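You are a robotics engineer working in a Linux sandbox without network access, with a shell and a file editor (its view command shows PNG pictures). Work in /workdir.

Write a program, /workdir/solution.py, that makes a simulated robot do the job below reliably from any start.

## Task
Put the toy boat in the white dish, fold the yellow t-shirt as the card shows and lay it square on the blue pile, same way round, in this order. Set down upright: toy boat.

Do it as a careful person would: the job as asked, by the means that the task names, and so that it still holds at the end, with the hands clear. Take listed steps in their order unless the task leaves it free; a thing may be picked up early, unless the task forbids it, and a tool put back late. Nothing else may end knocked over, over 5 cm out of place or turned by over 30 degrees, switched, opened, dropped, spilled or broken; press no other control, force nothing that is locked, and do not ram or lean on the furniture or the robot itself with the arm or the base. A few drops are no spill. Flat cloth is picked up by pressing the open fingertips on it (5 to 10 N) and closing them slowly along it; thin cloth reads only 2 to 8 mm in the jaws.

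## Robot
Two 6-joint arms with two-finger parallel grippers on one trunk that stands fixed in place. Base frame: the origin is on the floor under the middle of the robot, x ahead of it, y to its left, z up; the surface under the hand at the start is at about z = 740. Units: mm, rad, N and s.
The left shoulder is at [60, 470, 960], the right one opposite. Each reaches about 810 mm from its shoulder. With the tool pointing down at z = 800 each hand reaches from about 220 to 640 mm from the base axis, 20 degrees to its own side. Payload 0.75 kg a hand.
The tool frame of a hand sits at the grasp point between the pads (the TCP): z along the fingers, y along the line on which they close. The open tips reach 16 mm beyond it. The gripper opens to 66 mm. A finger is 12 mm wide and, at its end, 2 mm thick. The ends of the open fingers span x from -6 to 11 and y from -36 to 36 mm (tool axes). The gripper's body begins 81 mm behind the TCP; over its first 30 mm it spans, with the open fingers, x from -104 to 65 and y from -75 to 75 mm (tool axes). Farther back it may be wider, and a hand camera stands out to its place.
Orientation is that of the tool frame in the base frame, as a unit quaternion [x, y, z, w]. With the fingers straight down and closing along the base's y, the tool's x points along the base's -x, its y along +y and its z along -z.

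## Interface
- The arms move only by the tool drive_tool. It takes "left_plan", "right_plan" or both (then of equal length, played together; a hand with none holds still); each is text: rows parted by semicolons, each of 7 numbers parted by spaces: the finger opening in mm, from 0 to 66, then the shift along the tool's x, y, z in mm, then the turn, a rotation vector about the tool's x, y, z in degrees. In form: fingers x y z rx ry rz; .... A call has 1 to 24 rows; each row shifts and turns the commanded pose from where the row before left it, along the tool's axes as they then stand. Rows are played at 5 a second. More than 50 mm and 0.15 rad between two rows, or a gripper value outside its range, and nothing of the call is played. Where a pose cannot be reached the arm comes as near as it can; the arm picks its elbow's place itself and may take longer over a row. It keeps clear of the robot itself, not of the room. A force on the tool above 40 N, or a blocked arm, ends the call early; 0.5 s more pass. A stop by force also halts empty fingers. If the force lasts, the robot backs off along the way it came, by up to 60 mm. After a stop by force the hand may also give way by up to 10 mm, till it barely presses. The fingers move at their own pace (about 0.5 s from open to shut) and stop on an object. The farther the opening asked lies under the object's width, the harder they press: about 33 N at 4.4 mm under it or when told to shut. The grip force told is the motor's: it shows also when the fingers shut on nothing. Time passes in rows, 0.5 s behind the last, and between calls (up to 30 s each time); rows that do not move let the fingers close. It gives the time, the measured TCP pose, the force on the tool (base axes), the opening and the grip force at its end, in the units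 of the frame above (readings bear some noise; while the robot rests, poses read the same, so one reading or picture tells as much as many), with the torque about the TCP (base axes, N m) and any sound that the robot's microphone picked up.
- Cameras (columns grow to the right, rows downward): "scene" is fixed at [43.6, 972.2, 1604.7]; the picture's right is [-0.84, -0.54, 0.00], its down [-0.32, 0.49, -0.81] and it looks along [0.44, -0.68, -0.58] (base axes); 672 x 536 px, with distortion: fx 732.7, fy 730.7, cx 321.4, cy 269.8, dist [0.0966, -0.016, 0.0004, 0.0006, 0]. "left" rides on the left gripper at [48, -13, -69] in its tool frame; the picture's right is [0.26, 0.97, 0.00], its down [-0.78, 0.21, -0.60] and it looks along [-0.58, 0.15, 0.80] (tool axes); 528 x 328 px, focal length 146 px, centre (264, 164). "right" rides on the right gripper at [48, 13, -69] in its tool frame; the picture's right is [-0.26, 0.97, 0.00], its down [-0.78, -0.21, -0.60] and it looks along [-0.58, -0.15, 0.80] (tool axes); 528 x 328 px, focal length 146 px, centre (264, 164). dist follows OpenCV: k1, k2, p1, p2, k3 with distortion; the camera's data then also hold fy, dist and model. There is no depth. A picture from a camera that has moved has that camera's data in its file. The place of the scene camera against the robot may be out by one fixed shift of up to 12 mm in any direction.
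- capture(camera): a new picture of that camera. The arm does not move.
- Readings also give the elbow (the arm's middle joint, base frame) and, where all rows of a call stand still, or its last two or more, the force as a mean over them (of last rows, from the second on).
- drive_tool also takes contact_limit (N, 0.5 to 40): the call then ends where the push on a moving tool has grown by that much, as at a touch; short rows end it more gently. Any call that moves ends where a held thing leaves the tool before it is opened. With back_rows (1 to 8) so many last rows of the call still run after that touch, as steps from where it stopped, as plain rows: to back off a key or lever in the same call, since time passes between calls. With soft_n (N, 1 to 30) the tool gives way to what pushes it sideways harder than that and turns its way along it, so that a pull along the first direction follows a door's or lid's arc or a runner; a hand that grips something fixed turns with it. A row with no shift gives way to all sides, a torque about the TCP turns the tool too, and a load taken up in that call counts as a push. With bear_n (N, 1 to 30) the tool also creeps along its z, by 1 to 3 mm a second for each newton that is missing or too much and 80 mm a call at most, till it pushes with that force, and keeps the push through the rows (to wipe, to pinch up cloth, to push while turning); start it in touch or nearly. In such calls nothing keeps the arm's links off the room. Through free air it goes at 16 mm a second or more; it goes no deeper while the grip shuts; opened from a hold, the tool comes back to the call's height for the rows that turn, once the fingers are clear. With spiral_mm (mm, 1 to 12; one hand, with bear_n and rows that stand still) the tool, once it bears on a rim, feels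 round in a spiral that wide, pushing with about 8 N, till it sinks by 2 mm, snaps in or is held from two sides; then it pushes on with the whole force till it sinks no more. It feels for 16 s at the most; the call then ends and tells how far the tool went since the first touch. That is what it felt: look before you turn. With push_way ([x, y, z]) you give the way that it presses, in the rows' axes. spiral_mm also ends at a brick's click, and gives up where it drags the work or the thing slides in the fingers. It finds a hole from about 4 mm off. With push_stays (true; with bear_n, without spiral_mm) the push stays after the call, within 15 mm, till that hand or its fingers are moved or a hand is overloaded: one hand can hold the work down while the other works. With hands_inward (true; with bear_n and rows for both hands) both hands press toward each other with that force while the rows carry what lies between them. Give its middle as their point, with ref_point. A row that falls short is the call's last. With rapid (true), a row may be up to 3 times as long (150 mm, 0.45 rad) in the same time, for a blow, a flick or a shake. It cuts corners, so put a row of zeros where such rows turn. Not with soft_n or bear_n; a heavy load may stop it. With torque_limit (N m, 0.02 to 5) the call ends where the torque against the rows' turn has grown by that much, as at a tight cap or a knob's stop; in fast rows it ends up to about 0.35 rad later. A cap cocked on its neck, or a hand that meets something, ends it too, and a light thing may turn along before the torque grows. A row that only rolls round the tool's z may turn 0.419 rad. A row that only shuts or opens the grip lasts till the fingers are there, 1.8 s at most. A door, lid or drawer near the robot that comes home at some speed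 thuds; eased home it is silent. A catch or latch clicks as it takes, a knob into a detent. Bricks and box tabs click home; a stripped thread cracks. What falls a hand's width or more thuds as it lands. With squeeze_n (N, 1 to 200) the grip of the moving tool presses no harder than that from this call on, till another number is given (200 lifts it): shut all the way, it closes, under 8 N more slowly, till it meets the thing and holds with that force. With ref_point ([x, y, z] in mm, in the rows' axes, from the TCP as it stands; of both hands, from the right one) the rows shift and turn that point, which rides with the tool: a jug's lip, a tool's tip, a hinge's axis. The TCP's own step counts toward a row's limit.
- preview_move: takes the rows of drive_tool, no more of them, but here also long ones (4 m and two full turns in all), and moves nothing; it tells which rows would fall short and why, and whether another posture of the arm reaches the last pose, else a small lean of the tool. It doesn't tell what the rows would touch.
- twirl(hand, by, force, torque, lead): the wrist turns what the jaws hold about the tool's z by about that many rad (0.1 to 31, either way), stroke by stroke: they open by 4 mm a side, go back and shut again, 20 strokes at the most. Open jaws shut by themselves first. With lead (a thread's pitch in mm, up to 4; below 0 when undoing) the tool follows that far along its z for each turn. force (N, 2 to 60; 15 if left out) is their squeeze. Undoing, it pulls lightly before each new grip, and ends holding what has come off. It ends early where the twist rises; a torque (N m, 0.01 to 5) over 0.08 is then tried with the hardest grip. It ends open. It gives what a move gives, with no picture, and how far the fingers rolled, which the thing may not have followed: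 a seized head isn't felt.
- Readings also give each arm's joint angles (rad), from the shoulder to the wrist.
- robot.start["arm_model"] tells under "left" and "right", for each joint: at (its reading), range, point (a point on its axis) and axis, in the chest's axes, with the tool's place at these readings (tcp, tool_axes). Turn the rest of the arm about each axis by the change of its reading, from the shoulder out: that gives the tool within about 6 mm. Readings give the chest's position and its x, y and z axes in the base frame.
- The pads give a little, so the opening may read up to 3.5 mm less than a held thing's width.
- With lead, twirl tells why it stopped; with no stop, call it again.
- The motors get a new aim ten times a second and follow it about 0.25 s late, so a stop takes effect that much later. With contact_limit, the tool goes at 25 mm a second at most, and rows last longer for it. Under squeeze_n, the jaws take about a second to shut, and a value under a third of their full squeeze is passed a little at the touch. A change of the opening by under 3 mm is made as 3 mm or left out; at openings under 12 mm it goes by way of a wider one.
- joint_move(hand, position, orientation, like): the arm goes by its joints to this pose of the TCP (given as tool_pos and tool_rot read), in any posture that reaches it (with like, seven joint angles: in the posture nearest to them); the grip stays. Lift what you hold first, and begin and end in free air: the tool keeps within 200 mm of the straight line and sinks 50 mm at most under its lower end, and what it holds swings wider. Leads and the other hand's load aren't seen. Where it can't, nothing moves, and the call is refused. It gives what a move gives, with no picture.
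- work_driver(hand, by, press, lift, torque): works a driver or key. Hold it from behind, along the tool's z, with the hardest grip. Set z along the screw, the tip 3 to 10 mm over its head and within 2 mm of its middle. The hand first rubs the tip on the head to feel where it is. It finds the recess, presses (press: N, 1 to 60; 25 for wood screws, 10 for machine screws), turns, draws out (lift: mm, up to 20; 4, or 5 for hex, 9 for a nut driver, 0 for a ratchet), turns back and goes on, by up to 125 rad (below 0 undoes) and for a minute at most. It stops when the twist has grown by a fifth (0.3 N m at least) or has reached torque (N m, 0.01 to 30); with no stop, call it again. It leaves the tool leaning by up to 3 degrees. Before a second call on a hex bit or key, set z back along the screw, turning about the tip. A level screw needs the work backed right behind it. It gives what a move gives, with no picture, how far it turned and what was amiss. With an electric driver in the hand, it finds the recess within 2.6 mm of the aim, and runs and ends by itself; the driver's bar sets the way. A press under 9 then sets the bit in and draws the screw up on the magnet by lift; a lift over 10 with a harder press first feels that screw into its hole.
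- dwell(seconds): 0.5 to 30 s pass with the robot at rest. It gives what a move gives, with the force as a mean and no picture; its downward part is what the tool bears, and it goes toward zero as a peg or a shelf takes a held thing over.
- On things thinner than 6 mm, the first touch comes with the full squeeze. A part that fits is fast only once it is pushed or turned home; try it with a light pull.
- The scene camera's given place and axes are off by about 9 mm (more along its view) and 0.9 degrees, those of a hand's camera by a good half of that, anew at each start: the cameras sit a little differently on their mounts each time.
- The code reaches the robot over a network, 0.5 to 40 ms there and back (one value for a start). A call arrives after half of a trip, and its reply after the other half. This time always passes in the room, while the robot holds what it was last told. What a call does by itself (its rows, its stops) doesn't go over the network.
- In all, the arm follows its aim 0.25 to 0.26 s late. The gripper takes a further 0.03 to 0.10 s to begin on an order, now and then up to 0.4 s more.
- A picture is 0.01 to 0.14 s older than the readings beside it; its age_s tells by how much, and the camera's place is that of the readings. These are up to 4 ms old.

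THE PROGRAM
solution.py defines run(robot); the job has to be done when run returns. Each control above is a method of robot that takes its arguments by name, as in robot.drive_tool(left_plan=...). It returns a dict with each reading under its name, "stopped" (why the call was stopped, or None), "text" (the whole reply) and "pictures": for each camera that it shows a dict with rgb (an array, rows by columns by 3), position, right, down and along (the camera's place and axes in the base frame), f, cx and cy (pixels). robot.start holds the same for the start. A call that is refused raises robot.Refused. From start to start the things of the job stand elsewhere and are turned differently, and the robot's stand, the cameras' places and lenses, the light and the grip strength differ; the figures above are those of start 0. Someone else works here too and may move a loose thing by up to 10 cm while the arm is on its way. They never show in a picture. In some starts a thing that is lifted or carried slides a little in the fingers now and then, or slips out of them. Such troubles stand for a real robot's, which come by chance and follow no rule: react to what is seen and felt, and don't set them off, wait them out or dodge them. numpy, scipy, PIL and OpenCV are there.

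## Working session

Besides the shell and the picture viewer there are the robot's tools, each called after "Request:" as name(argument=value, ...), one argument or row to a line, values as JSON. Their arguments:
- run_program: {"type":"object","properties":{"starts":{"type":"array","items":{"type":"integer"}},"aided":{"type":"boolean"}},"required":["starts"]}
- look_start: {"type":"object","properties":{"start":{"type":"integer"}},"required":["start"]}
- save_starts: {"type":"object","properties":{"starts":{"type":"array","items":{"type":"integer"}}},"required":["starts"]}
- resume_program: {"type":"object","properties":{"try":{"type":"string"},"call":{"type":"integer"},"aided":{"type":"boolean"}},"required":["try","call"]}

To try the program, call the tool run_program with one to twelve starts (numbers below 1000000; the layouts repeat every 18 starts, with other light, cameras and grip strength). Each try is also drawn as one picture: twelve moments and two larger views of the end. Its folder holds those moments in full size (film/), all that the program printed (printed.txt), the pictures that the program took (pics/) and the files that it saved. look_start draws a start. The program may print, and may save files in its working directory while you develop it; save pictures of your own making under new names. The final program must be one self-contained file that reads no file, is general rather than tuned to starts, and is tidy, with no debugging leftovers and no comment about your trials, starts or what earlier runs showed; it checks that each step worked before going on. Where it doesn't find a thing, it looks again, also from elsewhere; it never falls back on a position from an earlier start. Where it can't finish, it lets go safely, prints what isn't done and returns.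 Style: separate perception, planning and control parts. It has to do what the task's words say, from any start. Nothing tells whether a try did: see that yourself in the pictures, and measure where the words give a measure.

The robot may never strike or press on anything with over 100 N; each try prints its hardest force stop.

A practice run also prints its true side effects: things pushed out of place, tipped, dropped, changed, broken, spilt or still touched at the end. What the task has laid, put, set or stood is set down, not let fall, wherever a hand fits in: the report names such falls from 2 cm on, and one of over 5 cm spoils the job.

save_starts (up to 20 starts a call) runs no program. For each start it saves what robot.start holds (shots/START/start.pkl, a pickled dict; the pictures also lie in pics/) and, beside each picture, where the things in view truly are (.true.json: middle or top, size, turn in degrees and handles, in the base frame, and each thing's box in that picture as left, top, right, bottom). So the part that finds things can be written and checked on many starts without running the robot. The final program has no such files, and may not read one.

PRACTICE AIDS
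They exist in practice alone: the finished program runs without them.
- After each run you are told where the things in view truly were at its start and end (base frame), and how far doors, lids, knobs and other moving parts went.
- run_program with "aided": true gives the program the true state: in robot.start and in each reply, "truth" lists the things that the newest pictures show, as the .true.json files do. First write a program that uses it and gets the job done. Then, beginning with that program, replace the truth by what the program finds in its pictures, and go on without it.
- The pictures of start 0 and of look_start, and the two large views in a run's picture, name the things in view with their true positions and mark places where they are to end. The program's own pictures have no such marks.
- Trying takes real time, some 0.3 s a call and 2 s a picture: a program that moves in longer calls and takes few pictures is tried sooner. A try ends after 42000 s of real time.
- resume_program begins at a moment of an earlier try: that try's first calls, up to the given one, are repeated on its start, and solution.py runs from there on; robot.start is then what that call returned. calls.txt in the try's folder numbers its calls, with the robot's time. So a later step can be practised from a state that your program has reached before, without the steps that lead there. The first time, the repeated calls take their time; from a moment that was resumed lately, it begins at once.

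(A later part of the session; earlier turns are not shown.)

```bash
cd /workdir/dev; cat src/p60_job.py src/p70_cloth.py
```

```text
# ======================================================================================
# The job: looking round
# ======================================================================================

# x, distance to the hand's own side, z, then yaw, lean and its azimuth in degrees inward
SURVEY_VIEWS = [(330, 170, 1090, 0, 8, 0), (400, 170, 1090, 10, 35, 10), (340, 160, 960, -30, 35, -5),
                (460, 190, 970, 45, 25, 50), (400, 320, 1100, 55, 35, 60), (310, 290, 990, 85, 25, 40),
                (400, 350, 950, 15, 35, 45), (340, 410, 1110, 0, 15, 0), (450, 250, 1060, -25, 25, 10),
                (250, 170, 1070, 10, 0, 0)]
SURVEY_SHIFTS = [(0, 0, 0), (35, 50, 30), (20, -50, 60)]
TRAVEL_STEP = 75.0


def survey_pose(hand, view):
    x, side, z, *angles = view
    yaw, lean, toward = np.radians(angles)
    return Pose(np.array([x, -MIRROR[hand] * side, z], float),
                tool_axes(MIRROR[hand] * yaw, lean, MIRROR[hand] * toward))


def parked(hand):
    return survey_pose(hand, (330, 370, 1000, 15, 0, 0))


class Bench:
    """The robot at its table: arms, cameras and what stands where."""

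    def __init__(self, robot):
        self.arms = Arms(robot)
        self.eyes = self.room = None
        self.busy = set()

    def survey(self):
        """Calibrates arms and cameras on a round of pictures, and finds the things in them."""
        arms = self.arms
        for hand in HANDS:
            arms.anchor(hand, survey_pose(hand, SURVEY_VIEWS[0]))
        for shift in SURVEY_SHIFTS:
            shots = []
            for view in SURVEY_VIEWS:
                arms.go({hand: moved(survey_pose(hand, view), np.array(shift)) for hand in HANDS})
                shots += [arms.capture(hand) for hand in HANDS]
            matches = Matches(shots)
            errors, agreeing = calibrate(matches)
            if agreeing >= 200:
                arms.set_offsets({hand: errors[hand][:6] for hand in HANDS})
                self.eyes = Eyes(arms, shots, errors)
                self.dump = (shots, errors, matches.points())  #DBG
                self.room = find_room(shots, matches.points())
                if self.room is not None:
                    return shots
        raise Trouble("the table, the card, the pile or the dish can't be made out")

    def travel(self, poses, grips={}):
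        """Takes empty hands to new poses, high enough over the things; the other hand makes room."""
        arms, poses = self.arms, dict(poses)
        for hand in list(poses):
            if other(hand) not in set(poses) | self.busy and norm(arms.goal[other(hand)].p - poses[hand].p) < 420:
                poses[other(hand)] = parked(other(hand))
        for hand in arms.adrift & set(poses):
            arms.move(Leg({hand: moved(arms.goal[hand], UP * max(TABLE_Z + 150 - arms.goal[hand].p[2], 0))}))
            arms.anchor(hand, arms.goal[hand])
        try:
            self._hop(poses, grips)
        except OutOfReach:
            self._hop({hand: parked(hand) for hand in poses}, {})
            self._hop(poses, grips)

    def _hop(self, poses, grips):
        arms, legs = self.arms, []
        for share in (0.15, 0.85):
            via = {}
            for hand, pose in poses.items():
                between = blend(arms.goal[hand], pose, share)
                floor = TABLE_Z + min(125, 30 + 0.6 * norm((pose.p - arms.goal[hand].p)[:2]))
                via[hand] = moved(between, UP * max(floor - between.p[2], 0))
            legs.append(Leg(via, grips if share > 0.5 else {}, TRAVEL_STEP))
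        arms.move(*legs, Leg(poses, step=40), Leg())

    def look(self, targets, distance, yaw=None):
        """One picture for each hand and its target."""
        self.travel({hand: view_pose(hand, target, distance, yaw) for hand, target in targets.items()},
                    dict.fromkeys(targets, OPEN))
        return [self.eyes.shoot(hand) for hand in targets]

    def withdraw(self):
        self.travel({hand: parked(hand) for hand in HANDS}, dict.fromkeys(HANDS, OPEN))


# ======================================================================================
# The job: the boat
# ======================================================================================

SEARCH_SPOTS = [(450, -250), (450, 0), (450, 250), (560, -350), (600, -100), (600, 200), (300, -150), (400, -500)]


class BoatJob:
    """Stands the boat in the dish; where one hand can't reach both, the other takes over on the way."""

    def __init__(self, bench, shots):
        self.bench, self.arms = bench, bench.arms
        self.shirt = find_yellow(shots, bench.room, TABLE_Z + 25)
        boat = find_boat(shots, BENCH)
        self.near = boat.centre if boat else np.array(SEARCH_SPOTS[0])
        self.nudged = False

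    def locate(self, name, find, near, distance):
        """Measures a thing from close above; if it isn't near, looks all over the table for it."""
        spots, target, close = iter([near, *np.array(SEARCH_SPOTS)]), near, True
        for _ in range(14):
            shots = self.bench.look({nearest_hand(target): at_height(target, DECK_Z)}, distance if close else 380)
            thing = find(shots, Grid.around(target, 150, 1.25) if close else BENCH)
            if thing and close and norm(thing.centre - target) < 40:
                return thing
            target, close = thing.centre if thing else next(spots, None), thing is not None
            if target is None:
                break
        raise Trouble(f"the {name} can't be found")

    def locate_dish(self):
        room = self.bench.room
        dish = self.locate("dish", lambda shots, grid: find_dish(shots, grid, [room.card, room.pile]), room.dish.centre, 290)
        print('dish', dish, DBG.R.truth.get('white dish', {}).get('centre'))  #DBG
        self.bench.room = room._replace(dish=dish)

    def locate_boat(self):
        boat = self.locate("boat", find_boat, self.near, 220)
        print('boat', boat, DBG.R.truth.get('toy boat', {}).get('centre'))  #DBG
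        self.near = boat.centre
        return boat

    def nudge_dish(self, hand, first, last):
        arms = self.arms
        self.bench.travel({hand: moved(first, UP * 45)}, {hand: 30.0})
        if rim_shows(self.bench.eyes.shoot(hand), self.bench.room.dish):
            arms.move(Leg({hand: moved(first, UP * 8)}, {hand: SHUT}, step=12))
            arms.settle([hand])
            arms.move(Leg({hand: first}), Leg({hand: last}, step=7))
            print('nudged', tip_of(first), tip_of(last), arms.tip(hand) - tip_of(last), arms.force[hand])  #DBG
            arms.move(Leg({hand: moved(blend(last, first, 0.4), UP * 50)}, step=15))
            self.nudged = True

    def take(self, hand, pose):
        arms = self.arms
        self.bench.travel({hand: moved(pose, UP * 40)}, {hand: 52.0})
        arms.move(Leg({hand: moved(pose, UP * 6)}, step=20))
        arms.settle([hand])
        arms.move(Leg({hand: pose}), Leg(grips={hand: SHUT}), squeeze_n=20)
        print('grip', arms.opening[hand], arms.tip(hand) - tip_of(pose))  #DBG
        if arms.opening[hand] < 12:
            raise Mishap("the fingers missed the boat")

    def bring(self, hand, start, end):
        """Carries the boat low over the table, to just above where it is to stand."""
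        route = low_route(tip_of(start)[:2], tip_of(end)[:2], obstacle_heights(self.bench.room, self.shirt))
        joints = np.linspace(inverse(hand, start), inverse(hand, end), len(route))
        held = self.arms.move(*(Leg({hand: tip_pose([x, y, TABLE_Z + 8 + lift], forward(hand, q).R)}, step=35)
                                for q, (x, y, lift) in zip(joints, route)), Leg())
        self.near = self.arms.tip(hand)[:2]
        if not held or self.arms.opening[hand] < 12:
            raise Mishap("the boat slipped or the move was cut short")

    def set_down(self, hand, pose):
        arms = self.arms
        arms.move(Leg({hand: moved(pose, UP * 12)}, step=20))
        arms.settle([hand])
        arms.move(Leg({hand: moved(pose, -UP * 2)}, step=7), Leg())
        print('down', arms.opening[hand], arms.tip(hand) - tip_of(pose), arms.force[hand])  #DBG

    def let_go(self, hand):
        """Opens the fingers, once whatever they still hold is down."""
        arms = self.arms
        if 12 < arms.opening[hand] < 45 and arms.tip(hand)[2] > TABLE_Z + 30:
            arms.move(Leg({hand: moved(arms.goal[hand], UP * (TABLE_Z + 10 - arms.tip(hand)[2]))}, step=8), contact_limit=6)
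        arms.move(Leg(grips={hand: 46.0}), Leg(), Leg({hand: moved(arms.goal[hand], UP * 70)}, step=25), squeeze_n=200)

    def carry(self, hand, take, stand):
        dish = self.bench.room.dish
        self.take(hand, take)
        self.bring(hand, take, stand)
        if dish.distance(tip_of(stand)) < 0 and not rim_shows(self.bench.eyes.shoot(hand), dish):
            print("The dish has been moved.")
            self.bring(hand, stand, take)
            stand = take
        self.set_down(hand, stand)

    def check(self):
        self.locate_dish()
        if self.bench.room.dish.distance(self.locate_boat().centre) > 0:
            raise Trouble("it is seen beside it")

    def run(self):
        for _ in range(10):
            self.locate_dish()
            boat, room = self.locate_boat(), self.bench.room
            if room.dish.distance(boat.corners()).max() < -3:
                return
            nudge = None if self.nudged else plan_dish_nudge(room, self.shirt, boat)
            if nudge:
                self.nudge_dish(*nudge)
                continue
            plan = plan_boat(room, self.shirt, boat)
            if plan is None:
                raise Trouble("the boat or the dish is out of reach")
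            try:
                self.carry(*plan)
            except Mishap as mishap:
                print("Trying again:", mishap)
            self.let_go(plan.hand)
        raise Trouble("the boat is not in the dish")


# ======================================================================================
# The job: handling cloth
# ======================================================================================

MIDDLE = np.array([400.0, -120.0])


class ClothHands:
    """Pinches, carries and lets go of cloth with one hand or both.

    `tips` and `axes` hold where the last planned leg leaves each hand that grips the cloth.
    """

    def __init__(self, bench):
        self.bench, self.arms = bench, bench.arms
        self.tips, self.axes = {}, {}

    def _press_and_shut(self, poses, opening, firmly):
        """Presses the open fingertips on the cloth and shuts them; leaning ones slide ahead as they press."""
        arms = self.arms
        poses = {hand: moved(pose, at_height(pose.R[:, 2], 0) * -15) for hand, pose in poses.items()}
        self.bench.travel({h: moved(pose, UP * 45) for h, pose in poses.items()}, dict.fromkeys(poses, opening))
        arms.move(Leg({h: moved(pose, UP * 16) for h, pose in poses.items()}, step=15))
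        if any(arms.tip(hand)[2] > tip_of(pose)[2] + 32 for hand, pose in poses.items()):
            raise Mishap("something is in the fingers' way")
        arms.settle(list(poses), tries=1)
        arms.move(Leg({h: moved(pose, -UP * 2) for h, pose in poses.items()}, step=9))
        arms.move(Leg(grips=dict.fromkeys(poses, opening), rows=4), bear_n=10.0 if firmly else 7.0)
        t0 = arms.time  #DBG
        steps = np.linspace(opening, SHUT, int(np.ceil(opening / (6 if firmly else 9))) + 1)[1:]
        easing = 0.4 if firmly else 1.1
        arms.move(*(Leg({h: moved(pose, UP * (easing * k - 1)) for h, pose in poses.items()}, dict.fromkeys(poses, grip))
                    for k, grip in enumerate([*steps, SHUT])))
        print('  shut %.1f' % (arms.time - t0), *[(h, arms.opening[h], arms.robot.last[h + '_grasp_force'], tip_of(poses[h]), arms.tip(h) - tip_of(poses[h]), round(np.degrees(yaw_of(poses[h].R))), round(np.degrees(np.arccos(-poses[h].R[2, 2])))) for h in poses], 'FIRM' * firmly)  #DBG
        for hand in poses:
            arms.book_creep(hand)
            self.tips[hand], self.axes[hand] = tip_of(arms.goal[hand]), arms.goal[hand].R
        self.bench.busy = set(self.tips)

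    def _pinch_poses(self, grasps, z):
        """Poses for both hands, or for one at a time where the grasps lie close; then the first leans out of the way."""
        room = self.bench.room
        poses = pinch_poses(room, grasps, z, {hand: self.arms.goal[hand] for hand in self.tips})
        if poses is None and all(pinch_choices(room, hand, grasp, z) for hand, grasp in grasps.items()):
            if not self.tips:
                return pinch_poses(room, {"right": grasps["right"]}, z)
            (holder,), (grasp,) = self.tips, grasps.values()
            self.axes[holder] = leaned(self.arms.goal[holder], 0.55, heading(grasp.point - self.tips[holder][:2])).R
            self.carry(self.shift(UP * 20, 15))
            poses = pinch_poses(room, grasps, z, {holder: self.arms.goal[holder]})
        if poses is None:
            raise Mishap("the cloth is out of reach")
        return poses

    def pinch(self, grasps, opening=32.0, z=TABLE_Z):
        """Pinches up cloth with each hand at its grasp; one that stays empty tries harder, and a little farther in."""
        misses = {hand: 0 for hand in grasps if hand not in self.tips}
        while misses:
            if max(misses.values()) > 2:
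                raise Mishap("the fingers don't catch the cloth")
            poses = self._pinch_poses({hand: inside(grasps[hand], 11.0 * count, (0.0, 0.5, -0.5)[count])
                                       for hand, count in misses.items()}, z)
            count = max(misses[hand] for hand in poses)
            self._press_and_shut(poses, min(opening + 11.0 * count, OPEN), firmly=count > 0)
            self.release([hand for hand in poses if self.arms.opening[hand] < 1.0])
            misses = {hand: count + (hand in poses) for hand, count in misses.items() if hand not in self.tips}

    def leg(self, tips, step=30.0):
        """Takes the fingertips straight to {hand: point}."""
        self.tips.update(tips)
        return [Leg({hand: tip_pose(tip, self.axes[hand]) for hand, tip in tips.items()}, step=step)]

    def shift(self, by, step=30.0):
        return self.leg({hand: tip + by for hand, tip in self.tips.items()}, step)

    def span(self):
        return norm(self.tips["left"] - self.tips["right"])

    def lift_apart(self, height, span):
        """Raises both hands and draws them at least `span` apart."""
        out = unit(self.tips["left"] - self.tips["right"]) * max(span - self.span(), 0) / 2
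        return self.leg(shift_into_reach({hand: tip + UP * height - MIRROR[hand] * out for hand, tip in self.tips.items()}))

    def arc(self, ends, heights, end_z):
        """Takes the fingertips to {hand: place} on half an ellipse each, as a page is turned."""
        starts, legs = {hand: self.tips[hand] for hand in ends}, []
        self.axes = {hand: tool_axes(yaw_of(self.axes[hand])) for hand in ends}
        for angle in np.linspace(0, np.pi, 7)[1:]:
            share, tips = (1 - np.cos(angle)) / 2, {}
            for hand, start in starts.items():
                z = np.interp(angle, [0, np.pi / 2], [TABLE_Z + 5, end_z]) + heights[hand] * np.sin(angle)
                tips[hand] = at_height(start[:2] * (1 - share) + ends[hand] * share, max(z, start[2]) if share < 0.6 else z)
            legs += self.leg(tips, 22)
        return legs

    def pair(self, frame, u, span, z, step, upright=False):
        """Takes both hands to either side of a frame's axis, turning them about their middle."""
        middle, apart = (self.tips["left"] + self.tips["right"]) / 2, self.tips["left"] - self.tips["right"]
        turn = wrap(frame.yaw + np.pi / 2 - heading(apart))
        pieces, legs = int(abs(turn) / 0.35) + 1, []
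        for t in np.arange(1, pieces + 1) / pieces:
            half = at_height(direction(heading(apart) + turn * t), 0) * (norm(apart) * (1 - t) + span * t) / 2
            centre = middle * (1 - t) + at_height(frame.world((u, 0)), z) * t
            tips = shift_into_reach({"left": centre + half, "right": centre - half})
            for hand in HANDS:
                self.axes[hand] = rot_z(turn / pieces) @ self.axes[hand]
                if upright:
                    natural = azimuth(hand, tips[hand])
                    self.axes[hand] = tool_axes(natural + np.clip(wrap(yaw_of(self.axes[hand]) - natural), -0.9, 0.9))
            legs += self.leg(tips, step)
        return legs

    def carry(self, *ways):
        """Plays lists of legs and checks that the cloth is still held."""
        if not self.arms.move(*itertools.chain(*ways)) or any(self.arms.opening[hand] < 0.6 for hand in self.tips):
            raise Mishap("the cloth slipped or the move was cut short")

    def release(self, hands=None, opening=28.0, away={}):
        """Opens the fingers and lifts them off, first a little way aside if `away` says so."""
        arms, hands = self.arms, list(self.tips) if hands is None else hands
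        if not hands:
            return
        aside = {hand: moved(arms.goal[hand], at_height(away.get(hand, (0, 0)), 0)) for hand in hands}
        arms.move(Leg(grips=dict.fromkeys(hands, opening)), Leg(),
                  *(Leg({hand: moved(aside[hand], UP * rise) for hand in hands}, step=step) for rise, step in ((6, 15), (70, 32))))
        for hand in hands:
            del self.tips[hand]
        self.bench.busy = set(self.tips)

    def true_up(self):
        """Works off each hand's sag and their common drift, but not the cloth's pull between them; gives what it added."""
        wanted = dict(self.tips)
        for _ in range(3):
            off = {hand: self.arms.tip(hand) - tip for hand, tip in wanted.items()}
            print('  true up', off)  #DBG
            drift = sum(off.values()) / 2
            if norm(drift[:2]) < 3 and abs((off["left"] - off["right"])[2]) < 2.5:
                break
            self.carry(self.leg({hand: self.tips[hand] - at_height(drift, off[hand][2]) for hand in wanted}))
        return {hand: self.tips[hand] - tip for hand, tip in wanted.items()}

    def put_down(self):
        """Lets go of whatever is held; cloth that hangs is first lowered onto the middle of the table."""
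        arms = self.arms
        holding = [hand for hand in self.tips if arms.opening[hand] > 0.6 and arms.tip(hand)[2] > TABLE_Z + 130]
        if holding:
            hand = holding[0]
            if other(hand) in self.tips:
                self.release([other(hand)])
            self.bench.travel({other(hand): parked(other(hand))})
            self.axes[hand] = tool_axes(azimuth(hand, MIDDLE))
            arms.move(*self.leg({hand: at_height(MIDDLE + (0, -60), max(arms.tip(hand)[2], TABLE_Z + 300))}),
                      *self.leg({hand: at_height(MIDDLE + (0, 60), TABLE_Z + 50)}))
        self.release()
```

```bash
cd /workdir/dev; cat src/p75_spread.py src/p80_fold.py src/p85_stack.py
```

```text
# ======================================================================================
# The job: spreading the shirt out
# ======================================================================================

HEM_SPAN = 2 * HALF_WIDTH - 24
FREE_SPAN = 272.0
ROUNDS = 16


class Spreader:
    """Turns a heap into a shirt that lies flat and face down.

    Stretched between two of its tips and laid down, the shirt soon shows its hem.
    Held by the hem's corners, it hangs open.
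    """

    def __init__(self, bench, hands):
        self.bench, self.hands, self.arms = bench, hands, bench.arms
        self.flat, self.open = plan_flat_lay(bench.room), plan_open_lay(bench.room)
        self.last_lay, self.chance = self.open, np.random.default_rng(int(self.arms.time))

    def overview(self):
        shots = []
        for x in (275, 505):
            shots += self.bench.look({"left": (x, 40, TABLE_Z), "right": (x, -280, TABLE_Z)}, 400, 0.0)
        return Cloth(shots, self.bench.room, TABLE_Z + 5)

    def hang(self, frame, u, span, height, step):
        return self.hands.pair(frame, u, span, TABLE_Z + height, step, upright=True)

    def stretch(self, frame, u, height):
        """Draws the hands apart until the cloth between them holds them back; gives that distance."""
        hands, arms = self.hands, self.arms
        span = max(hands.span(), FREE_SPAN)
        hands.carry(hands.lift_apart(100, span), self.hang(frame, u, span, height, 44))
        while span < 560 and span - norm(arms.tip("left") - arms.tip("right")) < 42:
            span += 30
            hands.carry(self.hang(frame, u, span, height, 30))
            print('   stretch %.0f %.0f' % (span, norm(arms.tip("left") - arms.tip("right"))))  #DBG
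        return norm(arms.tip("left") - arms.tip("right"))

    def open_up(self, cloth, whim):
        """Stretches the shirt between its likely sleeves and lays it down toward the robot."""
        hands, frame = self.hands, self.open
        grasps = plan_sleeve_grasps(cloth, self.bench.room, direction(self.last_lay.yaw), lambda: self.chance.normal(0, whim))
        if grasps is None:
            return self.gather(cloth)
        DBG.show('tips', cloth, [g.point for g in grasps.values()], [cloth.stitched_edge()])  #DBG
        hands.pinch(grasps)
        span = self.stretch(frame, -150, 460)
        DBG.scene('stretch')  #DBG
        hands.carry(*(self.hang(frame, u, max(span - slack, FREE_SPAN), height, step)
                      for u, height, slack, step in ((-10, 440, 0, 30), (0, 405, 0, 12), (-200, 160, 0, 42), (-320, 40, 30, 36))))
        hands.release()
        self.last_lay = frame

    def gather(self, cloth):
        """Takes a shirt that offers no two tips with one hand, and puts it down in the middle of the table."""
        inner = cloth.points[cloth.depth(cloth.points) > 15]
        point = inner[np.argmin(norm(inner - MIDDLE) - 3 * np.minimum(self.bench.room.pile.distance(inner), 50))]
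        self.hands.pinch({nearest_hand(point): Grasp(point, 0.0)}, 44)
        self.hands.carry(self.hands.shift(UP * 300))
        self.hands.put_down()

    def lay_flat(self, grasps):
        """Lets the shirt hang from its hem and lays it on the table, collar first."""
        hands, frame = self.hands, self.flat
        hands.pinch(grasps)
        apart = norm(grasps["left"].point - grasps["right"].point)
        span = np.clip(HEM_SPAN - 10, apart, 1.25 * apart) + 4
        hands.carry(hands.shift(UP * 70), self.hang(frame, 170, span, 380, 40),
                    self.hang(frame, 10, span, 465, 36), self.hang(frame, -10, span, 450, 12))
        DBG.scene('hem')  #DBG
        hands.carry(*(self.hang(frame, u, span, height, step)
                      for u, height, step in ((-5, 430, 20), (365, 40, 36), (390, 25, 25), (415, 7, 20))))
        hands.release(opening=24, away={hand: turned((8, -8 * MIRROR[hand]), frame.yaw) for hand in HANDS})
        self.last_lay = frame

    def swap_hem(self, grasps):
        """Turns the hem to where each hand reaches the other's corner; gives those grasps."""
        hands, frame = self.hands, plan_hem_swap(self.bench.room)
        hands.pinch(grasps)
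        hands.carry(hands.shift(UP * 70), self.hang(frame, -180, HEM_SPAN, 220, 40),
                    self.hang(frame, -25, HEM_SPAN, 35, 36), self.hang(frame, 0, HEM_SPAN, 10, 20))
        hands.release(opening=24)
        grasps = plan_hem_grasps(self.overview(), self.bench.room, Frame(frame.world((14 - LENGTH, 0)), frame.yaw), True)
        if grasps is None:
            raise Mishap("the hem has not come to lie open")
        return grasps

    def hang_by_hem(self, cloth, frame, face_up):
        """Lays the shirt flat if the hands can take its hem; tells whether they could."""
        room = self.bench.room
        grasps = plan_hem_grasps(cloth, room, frame, face_up)
        if grasps is None:
            return False
        DBG.show('hem', cloth, [g.point for g in grasps.values()], [frame.world(HEM_END)])  #DBG
        if not takeable(room, grasps):
            crossed = {other(hand): grasp for hand, grasp in grasps.items()}
            if not takeable(room, crossed):
                return False
            grasps = self.swap_hem(crossed)
        self.lay_flat(grasps)
        return True

    def run(self):
        """Gives the frame of the shirt once it lies ready for folding."""
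        hangs = stretches = 0
        for _ in range(ROUNDS):
            cloth = self.overview()
            face_up, whole = cloth.printed > 1200, cloth.fit(FLAT_OUTLINE, self.flat)
            print('whole', whole, round(cloth.agreement(FLAT_OUTLINE, whole), 2), near_frame(whole, self.flat))  #DBG
            if not face_up and cloth.agreement(FLAT_OUTLINE, whole) > 0.8 and near_frame(whole, self.flat):
                DBG.show('flat', cloth, [], [whole.world(FLAT_OUTLINE)])  #DBG
                return whole
            frame = cloth.fitted_hem() or cloth.stitched_hem() or (self.flat if hangs and self.last_lay is self.flat else None)
            print('hem fit', 'F' if cloth.fitted_hem() else 'S' if frame else '-', frame, 'print', cloth.printed)  #DBG
            hangs += 1
            try:
                if not (frame and hangs <= 2 and self.hang_by_hem(cloth, frame, face_up)):
                    hangs, stretches = 0, stretches + 1
                    self.open_up(cloth, 50.0 if stretches > 3 else 0.0)
            except Mishap as mishap:
                print("Looking at the shirt again:", mishap)
                self.hands.put_down()
        raise Trouble("the shirt would not lie flat")


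def near_frame(frame, wanted):
    ends = [(0, 0), (LENGTH, 0)]
    return norm(frame.world(ends) - wanted.world(ends)).max() < 55


# ======================================================================================
# The job: folding the shirt
# ======================================================================================

HANDS_APART = 126.0
STRIP_SIDE = np.array([(u, fold_line(u)) for u in range(60, 401, 20)])
STRIP_ENDS = np.vstack([COLLAR, HEM[np.abs(HEM[:, 1]) < 60]])
RIGHT_OUTLINE = np.vstack([STRIP_ENDS, mirrored(SHOULDER_SEAM), mirrored(SIDE_SEAM)])
LEFT_OUTLINE = np.vstack([STRIP_ENDS, STRIP_SIDE])
STRIP_OUTLINE = np.vstack([LEFT_OUTLINE, mirrored(STRIP_SIDE)])


class Folder:
    """Folds the face-down shirt: both sides in, then the hem to the collar. Side 1 is left, -1 right."""

    def __init__(self, bench, hands, frame):
        self.bench, self.hands, self.frame = bench, hands, frame
        self.cloth = None

    def view(self, u):
        return self.bench.look({"right": at_height(self.frame.world((u, 0)), TABLE_Z)}, 400, self.frame.yaw)

    def look(self, outline):
        """Sees the cloth afresh, and finds the shirt's frame by the part of its outline that should show."""
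        self.cloth = Cloth(self.view(90) + self.view(340), self.bench.room, TABLE_Z + 10)
        self.frame = self.cloth.fit(outline, self.frame)
        print('frame', self.frame.centre, round(np.degrees(self.frame.yaw), 1), round(self.cloth.agreement(outline, self.frame), 2), ' '.join('%d:%d/%d' % (u, self.cloth.edge(self.frame, u, 1), self.cloth.edge(self.frame, u, -1)) for u in range(40, 440, 40)))  #DBG
        DBG.show('fold', self.cloth, [], [self.frame.world(outline), self.frame.world(STRIP_OUTLINE)])  #DBG
        if self.cloth.agreement(outline, self.frame, 18.0) < 0.6:
            raise Mishap("the shirt has lost its shape")

    def corner(self, side):
        return self.frame.local(self.cloth.farthest(turned((1, side), self.frame.yaw), band=26))

    def sleeve(self, side):
        """The outermost place on a sleeve that the fingers can get at."""
        cloth, room = self.cloth, self.bench.room
        rim = cloth.points[(np.abs(cloth.depth(cloth.points) - 12) < 2) & (cloth.points[:, 0] > 215)
                           & (room.pile.distance(cloth.points) > 36)]
        local = self.frame.local(rim)
        return local[np.argmax(side * local[:, 1] - 0.012 * (local[:, 0] - 130) ** 2)]

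    def bulge(self, side, first, last):
        """How far the cloth sticks out most over a fold line between two u, and where to take it there."""
        over, u = max((self.cloth.edge(self.frame, u, side) - fold_line(u), u) for u in range(first, last + 1, 15))
        return over, np.array([u, side * (fold_line(u) + over - EDGE_INSET)])

    def seam(self, side, u):
        return np.array([u, side * (self.cloth.edge(self.frame, u, side) - EDGE_INSET)])

    def turn_in(self, points, onto=None, short=0.0):
        """Folds one side over, holding it at {hand: point}; the shirt is first drawn `onto` a new frame."""
        hands, frame, room = self.hands, self.frame, self.bench.room
        side = np.sign(next(iter(points.values()))[1])
        hands.pinch({hand: Grasp(frame.world(point), frame.yaw - side * np.pi / 2) for hand, point in points.items()})
        if onto is not None:
            self.frame = frame = onto
            ends = {hand: frame.world(point - (0, 6)) for hand, point in points.items()}
            high = min(thing.distance(end) for thing in (room.pile, room.dish) for end in ends.values()) < 26
            hands.carry(hands.shift(UP * (55 if high else 15), 20),
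                        hands.leg({hand: at_height(end, TABLE_Z + (62 if high else 25)) for hand, end in ends.items()}, 16))
        ends = {hand: frame.world(folded_in(point, short)) for hand, point in points.items()}
        print('turn in', points, {hand: folded_in(point, short) for hand, point in points.items()})  #DBG
        heights = {hand: max(0.72 * (abs(v) - fold_line(u)), 45) for hand, (u, v) in points.items()}
        hands.carry(hands.arc(ends, heights, TABLE_Z + 13))
        hands.release(opening=24, away=dict.fromkeys(points, turned((0, -10 * side), frame.yaw)))

    def sides(self):
        """The left side with both hands; the right, which only the right hand reaches, in two goes."""
        self.look(FLAT_OUTLINE)
        sleeve = self.sleeve(1)
        self.turn_in({"right": sleeve, "left": self.corner(1)}, plan_strip(self.bench.room, self.frame, sleeve))
        self.look(RIGHT_OUTLINE)
        self.turn_in({"right": self.seam(-1, 385)}, short=3)
        self.look(LEFT_OUTLINE)
        self.turn_in({"right": self.sleeve(-1)})

    def trim(self):
        """Rolls in what still sticks out over a fold line."""
        self.look(STRIP_OUTLINE)
        for _ in range(3):
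            over, point = max((self.bulge(side, 70, 415) for side in (1, -1)), key=lambda bulge: bulge[0])
            if over < 20:
                return
            print('trim', over, point)  #DBG
            self.turn_in({nearest_hand(self.frame.world(folded_in(point, 0))): point})
            self.look(STRIP_OUTLINE)

    def hem(self):
        """Rolls the hem's half over the collar's, low and taut so that it lies down smooth."""
        hands, frame = self.hands, self.frame
        left, right = self.corner(1) - (2, 6), self.corner(-1)
        right[1] -= np.clip(HANDS_APART - (left - right)[1], 0, 12)
        print('hem', left, right)  #DBG
        grasps = {hand: Grasp(frame.world(corner), frame.yaw + np.pi - MIRROR[hand] * 0.6, frame.yaw + MIRROR[hand] * 1.2)
                  for hand, corner in zip(HANDS, (left, right))}
        hands.pinch({hand: eased(self.bench.room, hand, grasp, frame.yaw + np.pi) for hand, grasp in grasps.items()}, 36)
        paths = {hand: hem_path(frame, hands.tips[hand], yaw_of(hands.axes[hand])) for hand in HANDS}
        hands.carry(*(hands.leg(shift_into_reach({hand: paths[hand][k] for hand in HANDS}), step)
                      for k, step in enumerate((15, 25, 25, 25, 20, 12))))
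        DBG.scene('hemdown')  #DBG
        hands.release(opening=24, away=dict.fromkeys(HANDS, turned((-8, 0), frame.yaw)))

    def package(self):
        """The shirt's frame, its folded box, which points from the collar to the fold, and the grasps to lift it by."""
        cloth = Cloth(self.view(50) + self.view(150), self.bench.room, TABLE_Z + 16)
        box = folded_box(cloth.mask, self.frame.yaw)
        grasps = plan_fold_grasps(cloth, box)
        print('package', box, round(np.degrees(box.yaw - self.frame.yaw), 1), [self.frame.local(g.point) for g in grasps.values()])  #DBG
        DBG.show('package', cloth, [g.point for g in grasps.values()], [traced(np.vstack([box.corners(), box.corners()[:1]]))])  #DBG
        if np.abs(box.size - self.bench.room.pile.size - (-15, 10)).max() > 45:
            raise Mishap("the shirt has not folded to the right size")
        return self.frame, box, grasps

    def run(self):
        self.sides()
        self.trim()
        self.hem()
        return self.package()


# ======================================================================================
# The job: onto the pile
# ======================================================================================

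BOTH_FLAPS = 5.0


class Stacker:
    """Turns the folded shirt over onto the pile.

    A pile that the right hand can't reach is slid nearer for that time; `home` is where it stood.
    """

    def __init__(self, bench, hands):
        self.bench, self.hands, self.arms = bench, hands, bench.arms
        self.home = None

    def view(self, box):
        return [shot for u in (-50, 45) for shot in self.bench.look({"left": at_height(box.world((u, 0)), PILE_TOP)}, 390, box.yaw)]

    def find_pile(self, covered=False):
        """Measures the pile from straight above, with the yellow shirt if that covers it."""
        pile = self.bench.room.pile
        for _ in range(3):
            shots = self.view(pile)
            mask = blue_mask(shots, PILE_TOP - 6)
            if covered:
                mask |= yellow_mask(shots, PILE_TOP + 16) & (pile.distance(CLOTH.xy) < 60)
            if CLOTH.area(largest(mask)) < 15000:
                raise Trouble("the pile can't be seen")
            seen, pile = pile, folded_box(largest(mask), pile.yaw)
            print('pile', pile, DBG.R.truth.get('folded blue t-shirt', {}).get('centre'), DBG.R.truth.get('folded blue t-shirt', {}).get('yaw'))  #DBG
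            if norm(seen.centre - pile.centre) < 20:
                break
        self.bench.room = self.bench.room._replace(pile=pile)

    def push_pile(self, place):
        """Slides the pile sideways along the table."""
        arms, room = self.arms, self.bench.room
        self.home = self.home or room.pile
        first, last = pushing_poses(room.pile, place)
        self.bench.travel({"left": moved(first, UP * 90)}, {"left": OPEN})
        arms.move(Leg({"left": moved(first, UP * 6)}, step=25))
        arms.settle(["left"], tries=1)
        arms.move(Leg({"left": first}), Leg({"left": last}, step=10))
        print('pushed', room.pile.local(place.centre), arms.tip('left') - tip_of(last), arms.force['left'])  #DBG
        back = moved(last, unit(first.p - last.p) * 26)
        arms.move(Leg({"left": back}, step=20), Leg({"left": moved(back, UP * 100)}))
        self.bench.room = room._replace(pile=place)

    def fetch_pile(self, paths):
        self.find_pile()
        for _ in range(3):
            pile = self.bench.room.pile
            place = plan_pile_place(pile, paths)
            if norm(place.centre - pile.centre) < 7:
                return
            self.push_pile(place._replace(centre=place.world((0, -10))))
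            self.find_pile()

    def return_pile(self):
        for slack in (15, 30):
            if self.home is not None and abs(self.bench.room.pile.local(self.home.centre)[1]) > slack:
                self.push_pile(self.home)
                self.find_pile(covered=True)

    def take_fold(self, package, grasps):
        """Pinches the fold; a hand that has only the outer layer takes it again, farther in. Gives where they hold it."""
        hands = self.hands
        for again in (True, True, False):
            hands.pinch(grasps, 60)
            hands.carry(hands.shift(UP * 30, 12))
            print('fold held', self.arms.opening)  #DBG
            thin = [hand for hand in HANDS if self.arms.opening[hand] < BOTH_FLAPS]
            if not (thin and again):
                return grasps
            hands.carry(hands.shift(-UP * 26, 12))
            hands.release(thin, opening=50)
            grasps = {hand: grasp._replace(point=grasp.point + turned((-5, 10 * MIRROR[hand]), package.yaw) * (hand in thin))
                      for hand, grasp in grasps.items()}

    def turn_over(self, frame, package, grasps):
        """Lifts the package by its fold, and lays it collar first so that its underside comes up."""
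        hands = self.hands
        self.fetch_pile(laying_paths(frame, package, grasps))
        pile, paths = self.bench.room.pile, laying_paths(frame, package, self.take_fold(package, grasps))
        (first, _, height), span = (paths["left"][0] + paths["right"][0]) / 2, (paths["left"] - paths["right"])[0, 1]
        hands.carry(hands.pair(package, 0, span, TABLE_Z + height - 45, 22), hands.pair(package, -30, span, PILE_TOP + height, 22))
        print('hanging', self.arms.opening)  #DBG
        hands.carry(hands.pair(pile, first, span, PILE_TOP + height + 25, 34),
                    hands.leg({hand: over_pile(pile, paths[hand][0]) for hand in HANDS}, 12))
        trim = hands.true_up()
        DBG.scene('over')  #DBG
        for k, (step, share) in enumerate(((12, 1.0), (22, 0.7), (22, 0.3), (14, 0.0)), 1):
            hands.carry(hands.leg({hand: over_pile(pile, paths[hand][k]) + share * trim[hand] for hand in HANDS}, step))
            print('  lay', *[self.arms.tip(h) - over_pile(pile, paths[h][k]) for h in HANDS])  #DBG
        self.arms.settle(HANDS, 5.0, 1)
        print('laid', *[(self.arms.tip(h) - hands.tips[h], self.arms.opening[h]) for h in HANDS])  #DBG
        hands.release(opening=24, away=dict.fromkeys(HANDS, turned((-14, 0), pile.yaw)))

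    def inspect(self):
        pile = self.bench.room.pile
        shots = self.view(pile)
        cloth = Cloth(shots, self.bench.room, PILE_TOP + 16)
        DBG.show('pile', cloth, [], [traced(np.vstack([b.corners(), b.corners()[:1]])) for b in (pile,)])  #DBG
        return worst_flaw(cloth, find_neckline(shots[-1:], pile, PILE_TOP + 16), pile)

    def clear(self):
        """Lifts the shirt off the pile by a shoulder, so that it falls open."""
        hands, pile = self.hands, self.bench.room.pile
        for _ in range(3):
            yellow = CLOTH.depth(yellow_mask(self.view(pile), PILE_TOP + 10)) > 14
            on_pile = CLOTH.xy[yellow & (pile.distance(CLOTH.xy) < -22)]
            if len(on_pile) == 0:
                break
            point = on_pile[np.argmax(pile.local(on_pile) @ (1, -0.5))]
            try:
                hands.pinch({"left": Grasp(point, pile.yaw + np.pi)}, 36, PILE_TOP)
                hands.carry(hands.shift(UP * 120, 25), hands.leg({"left": at_height(pile.world((0, -40)), TABLE_Z + 470)}))
            except Mishap as mishap:
                print("Trying again:", mishap)
            hands.put_down()
        self.find_pile()


# ======================================================================================
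# The whole job
# ======================================================================================

PATIENCE_S = 1700.0


def fold_and_stack(bench, boat_job):
    """Spreads, folds and stacks the shirt. Starts over until it is neat, at first with a margin for what isn't seen."""
    hands = ClothHands(bench)
    stacker = Stacker(bench, hands)
    try:
        while True:
            try:
                frame = Spreader(bench, hands).run()
                boat_job.run()
                stacker.turn_over(*Folder(bench, hands, frame).run())
                share, flaw = stacker.inspect()
            except Mishap as mishap:
                share, flaw = np.inf, str(mishap)
                hands.put_down()
            share = DBG.judge(share, flaw)  #DBG
            if share <= np.interp(bench.arms.time / PATIENCE_S, [0.4, 1.0], [0.72, 1.0]):
                return
            if bench.arms.time > PATIENCE_S:
                raise Trouble(flaw)
            print("Folding the shirt again:", flaw)
            stacker.clear()
    finally:
        hands.put_down()
        stacker.return_pile()


def run(robot):
    bench = Bench(robot)
    DBG.bench = bench  #DBG
    undone = "the toy boat is not in the dish and the t-shirt is not folded"
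    try:
        boat_job = BoatJob(bench, bench.survey())
        DBG.surveyed()  #DBG
        boat_job.run()
        undone = "the t-shirt does not lie neatly on the pile"
        fold_and_stack(bench, boat_job)
        undone = "the toy boat has not stayed in the dish"
        boat_job.check()
        print("Done.")
    except (Trouble, robot.Refused) as trouble:
        print(f"Not done: {undone} ({trouble}).")
        DBG.trace()  #DBG
    bench.withdraw()
```

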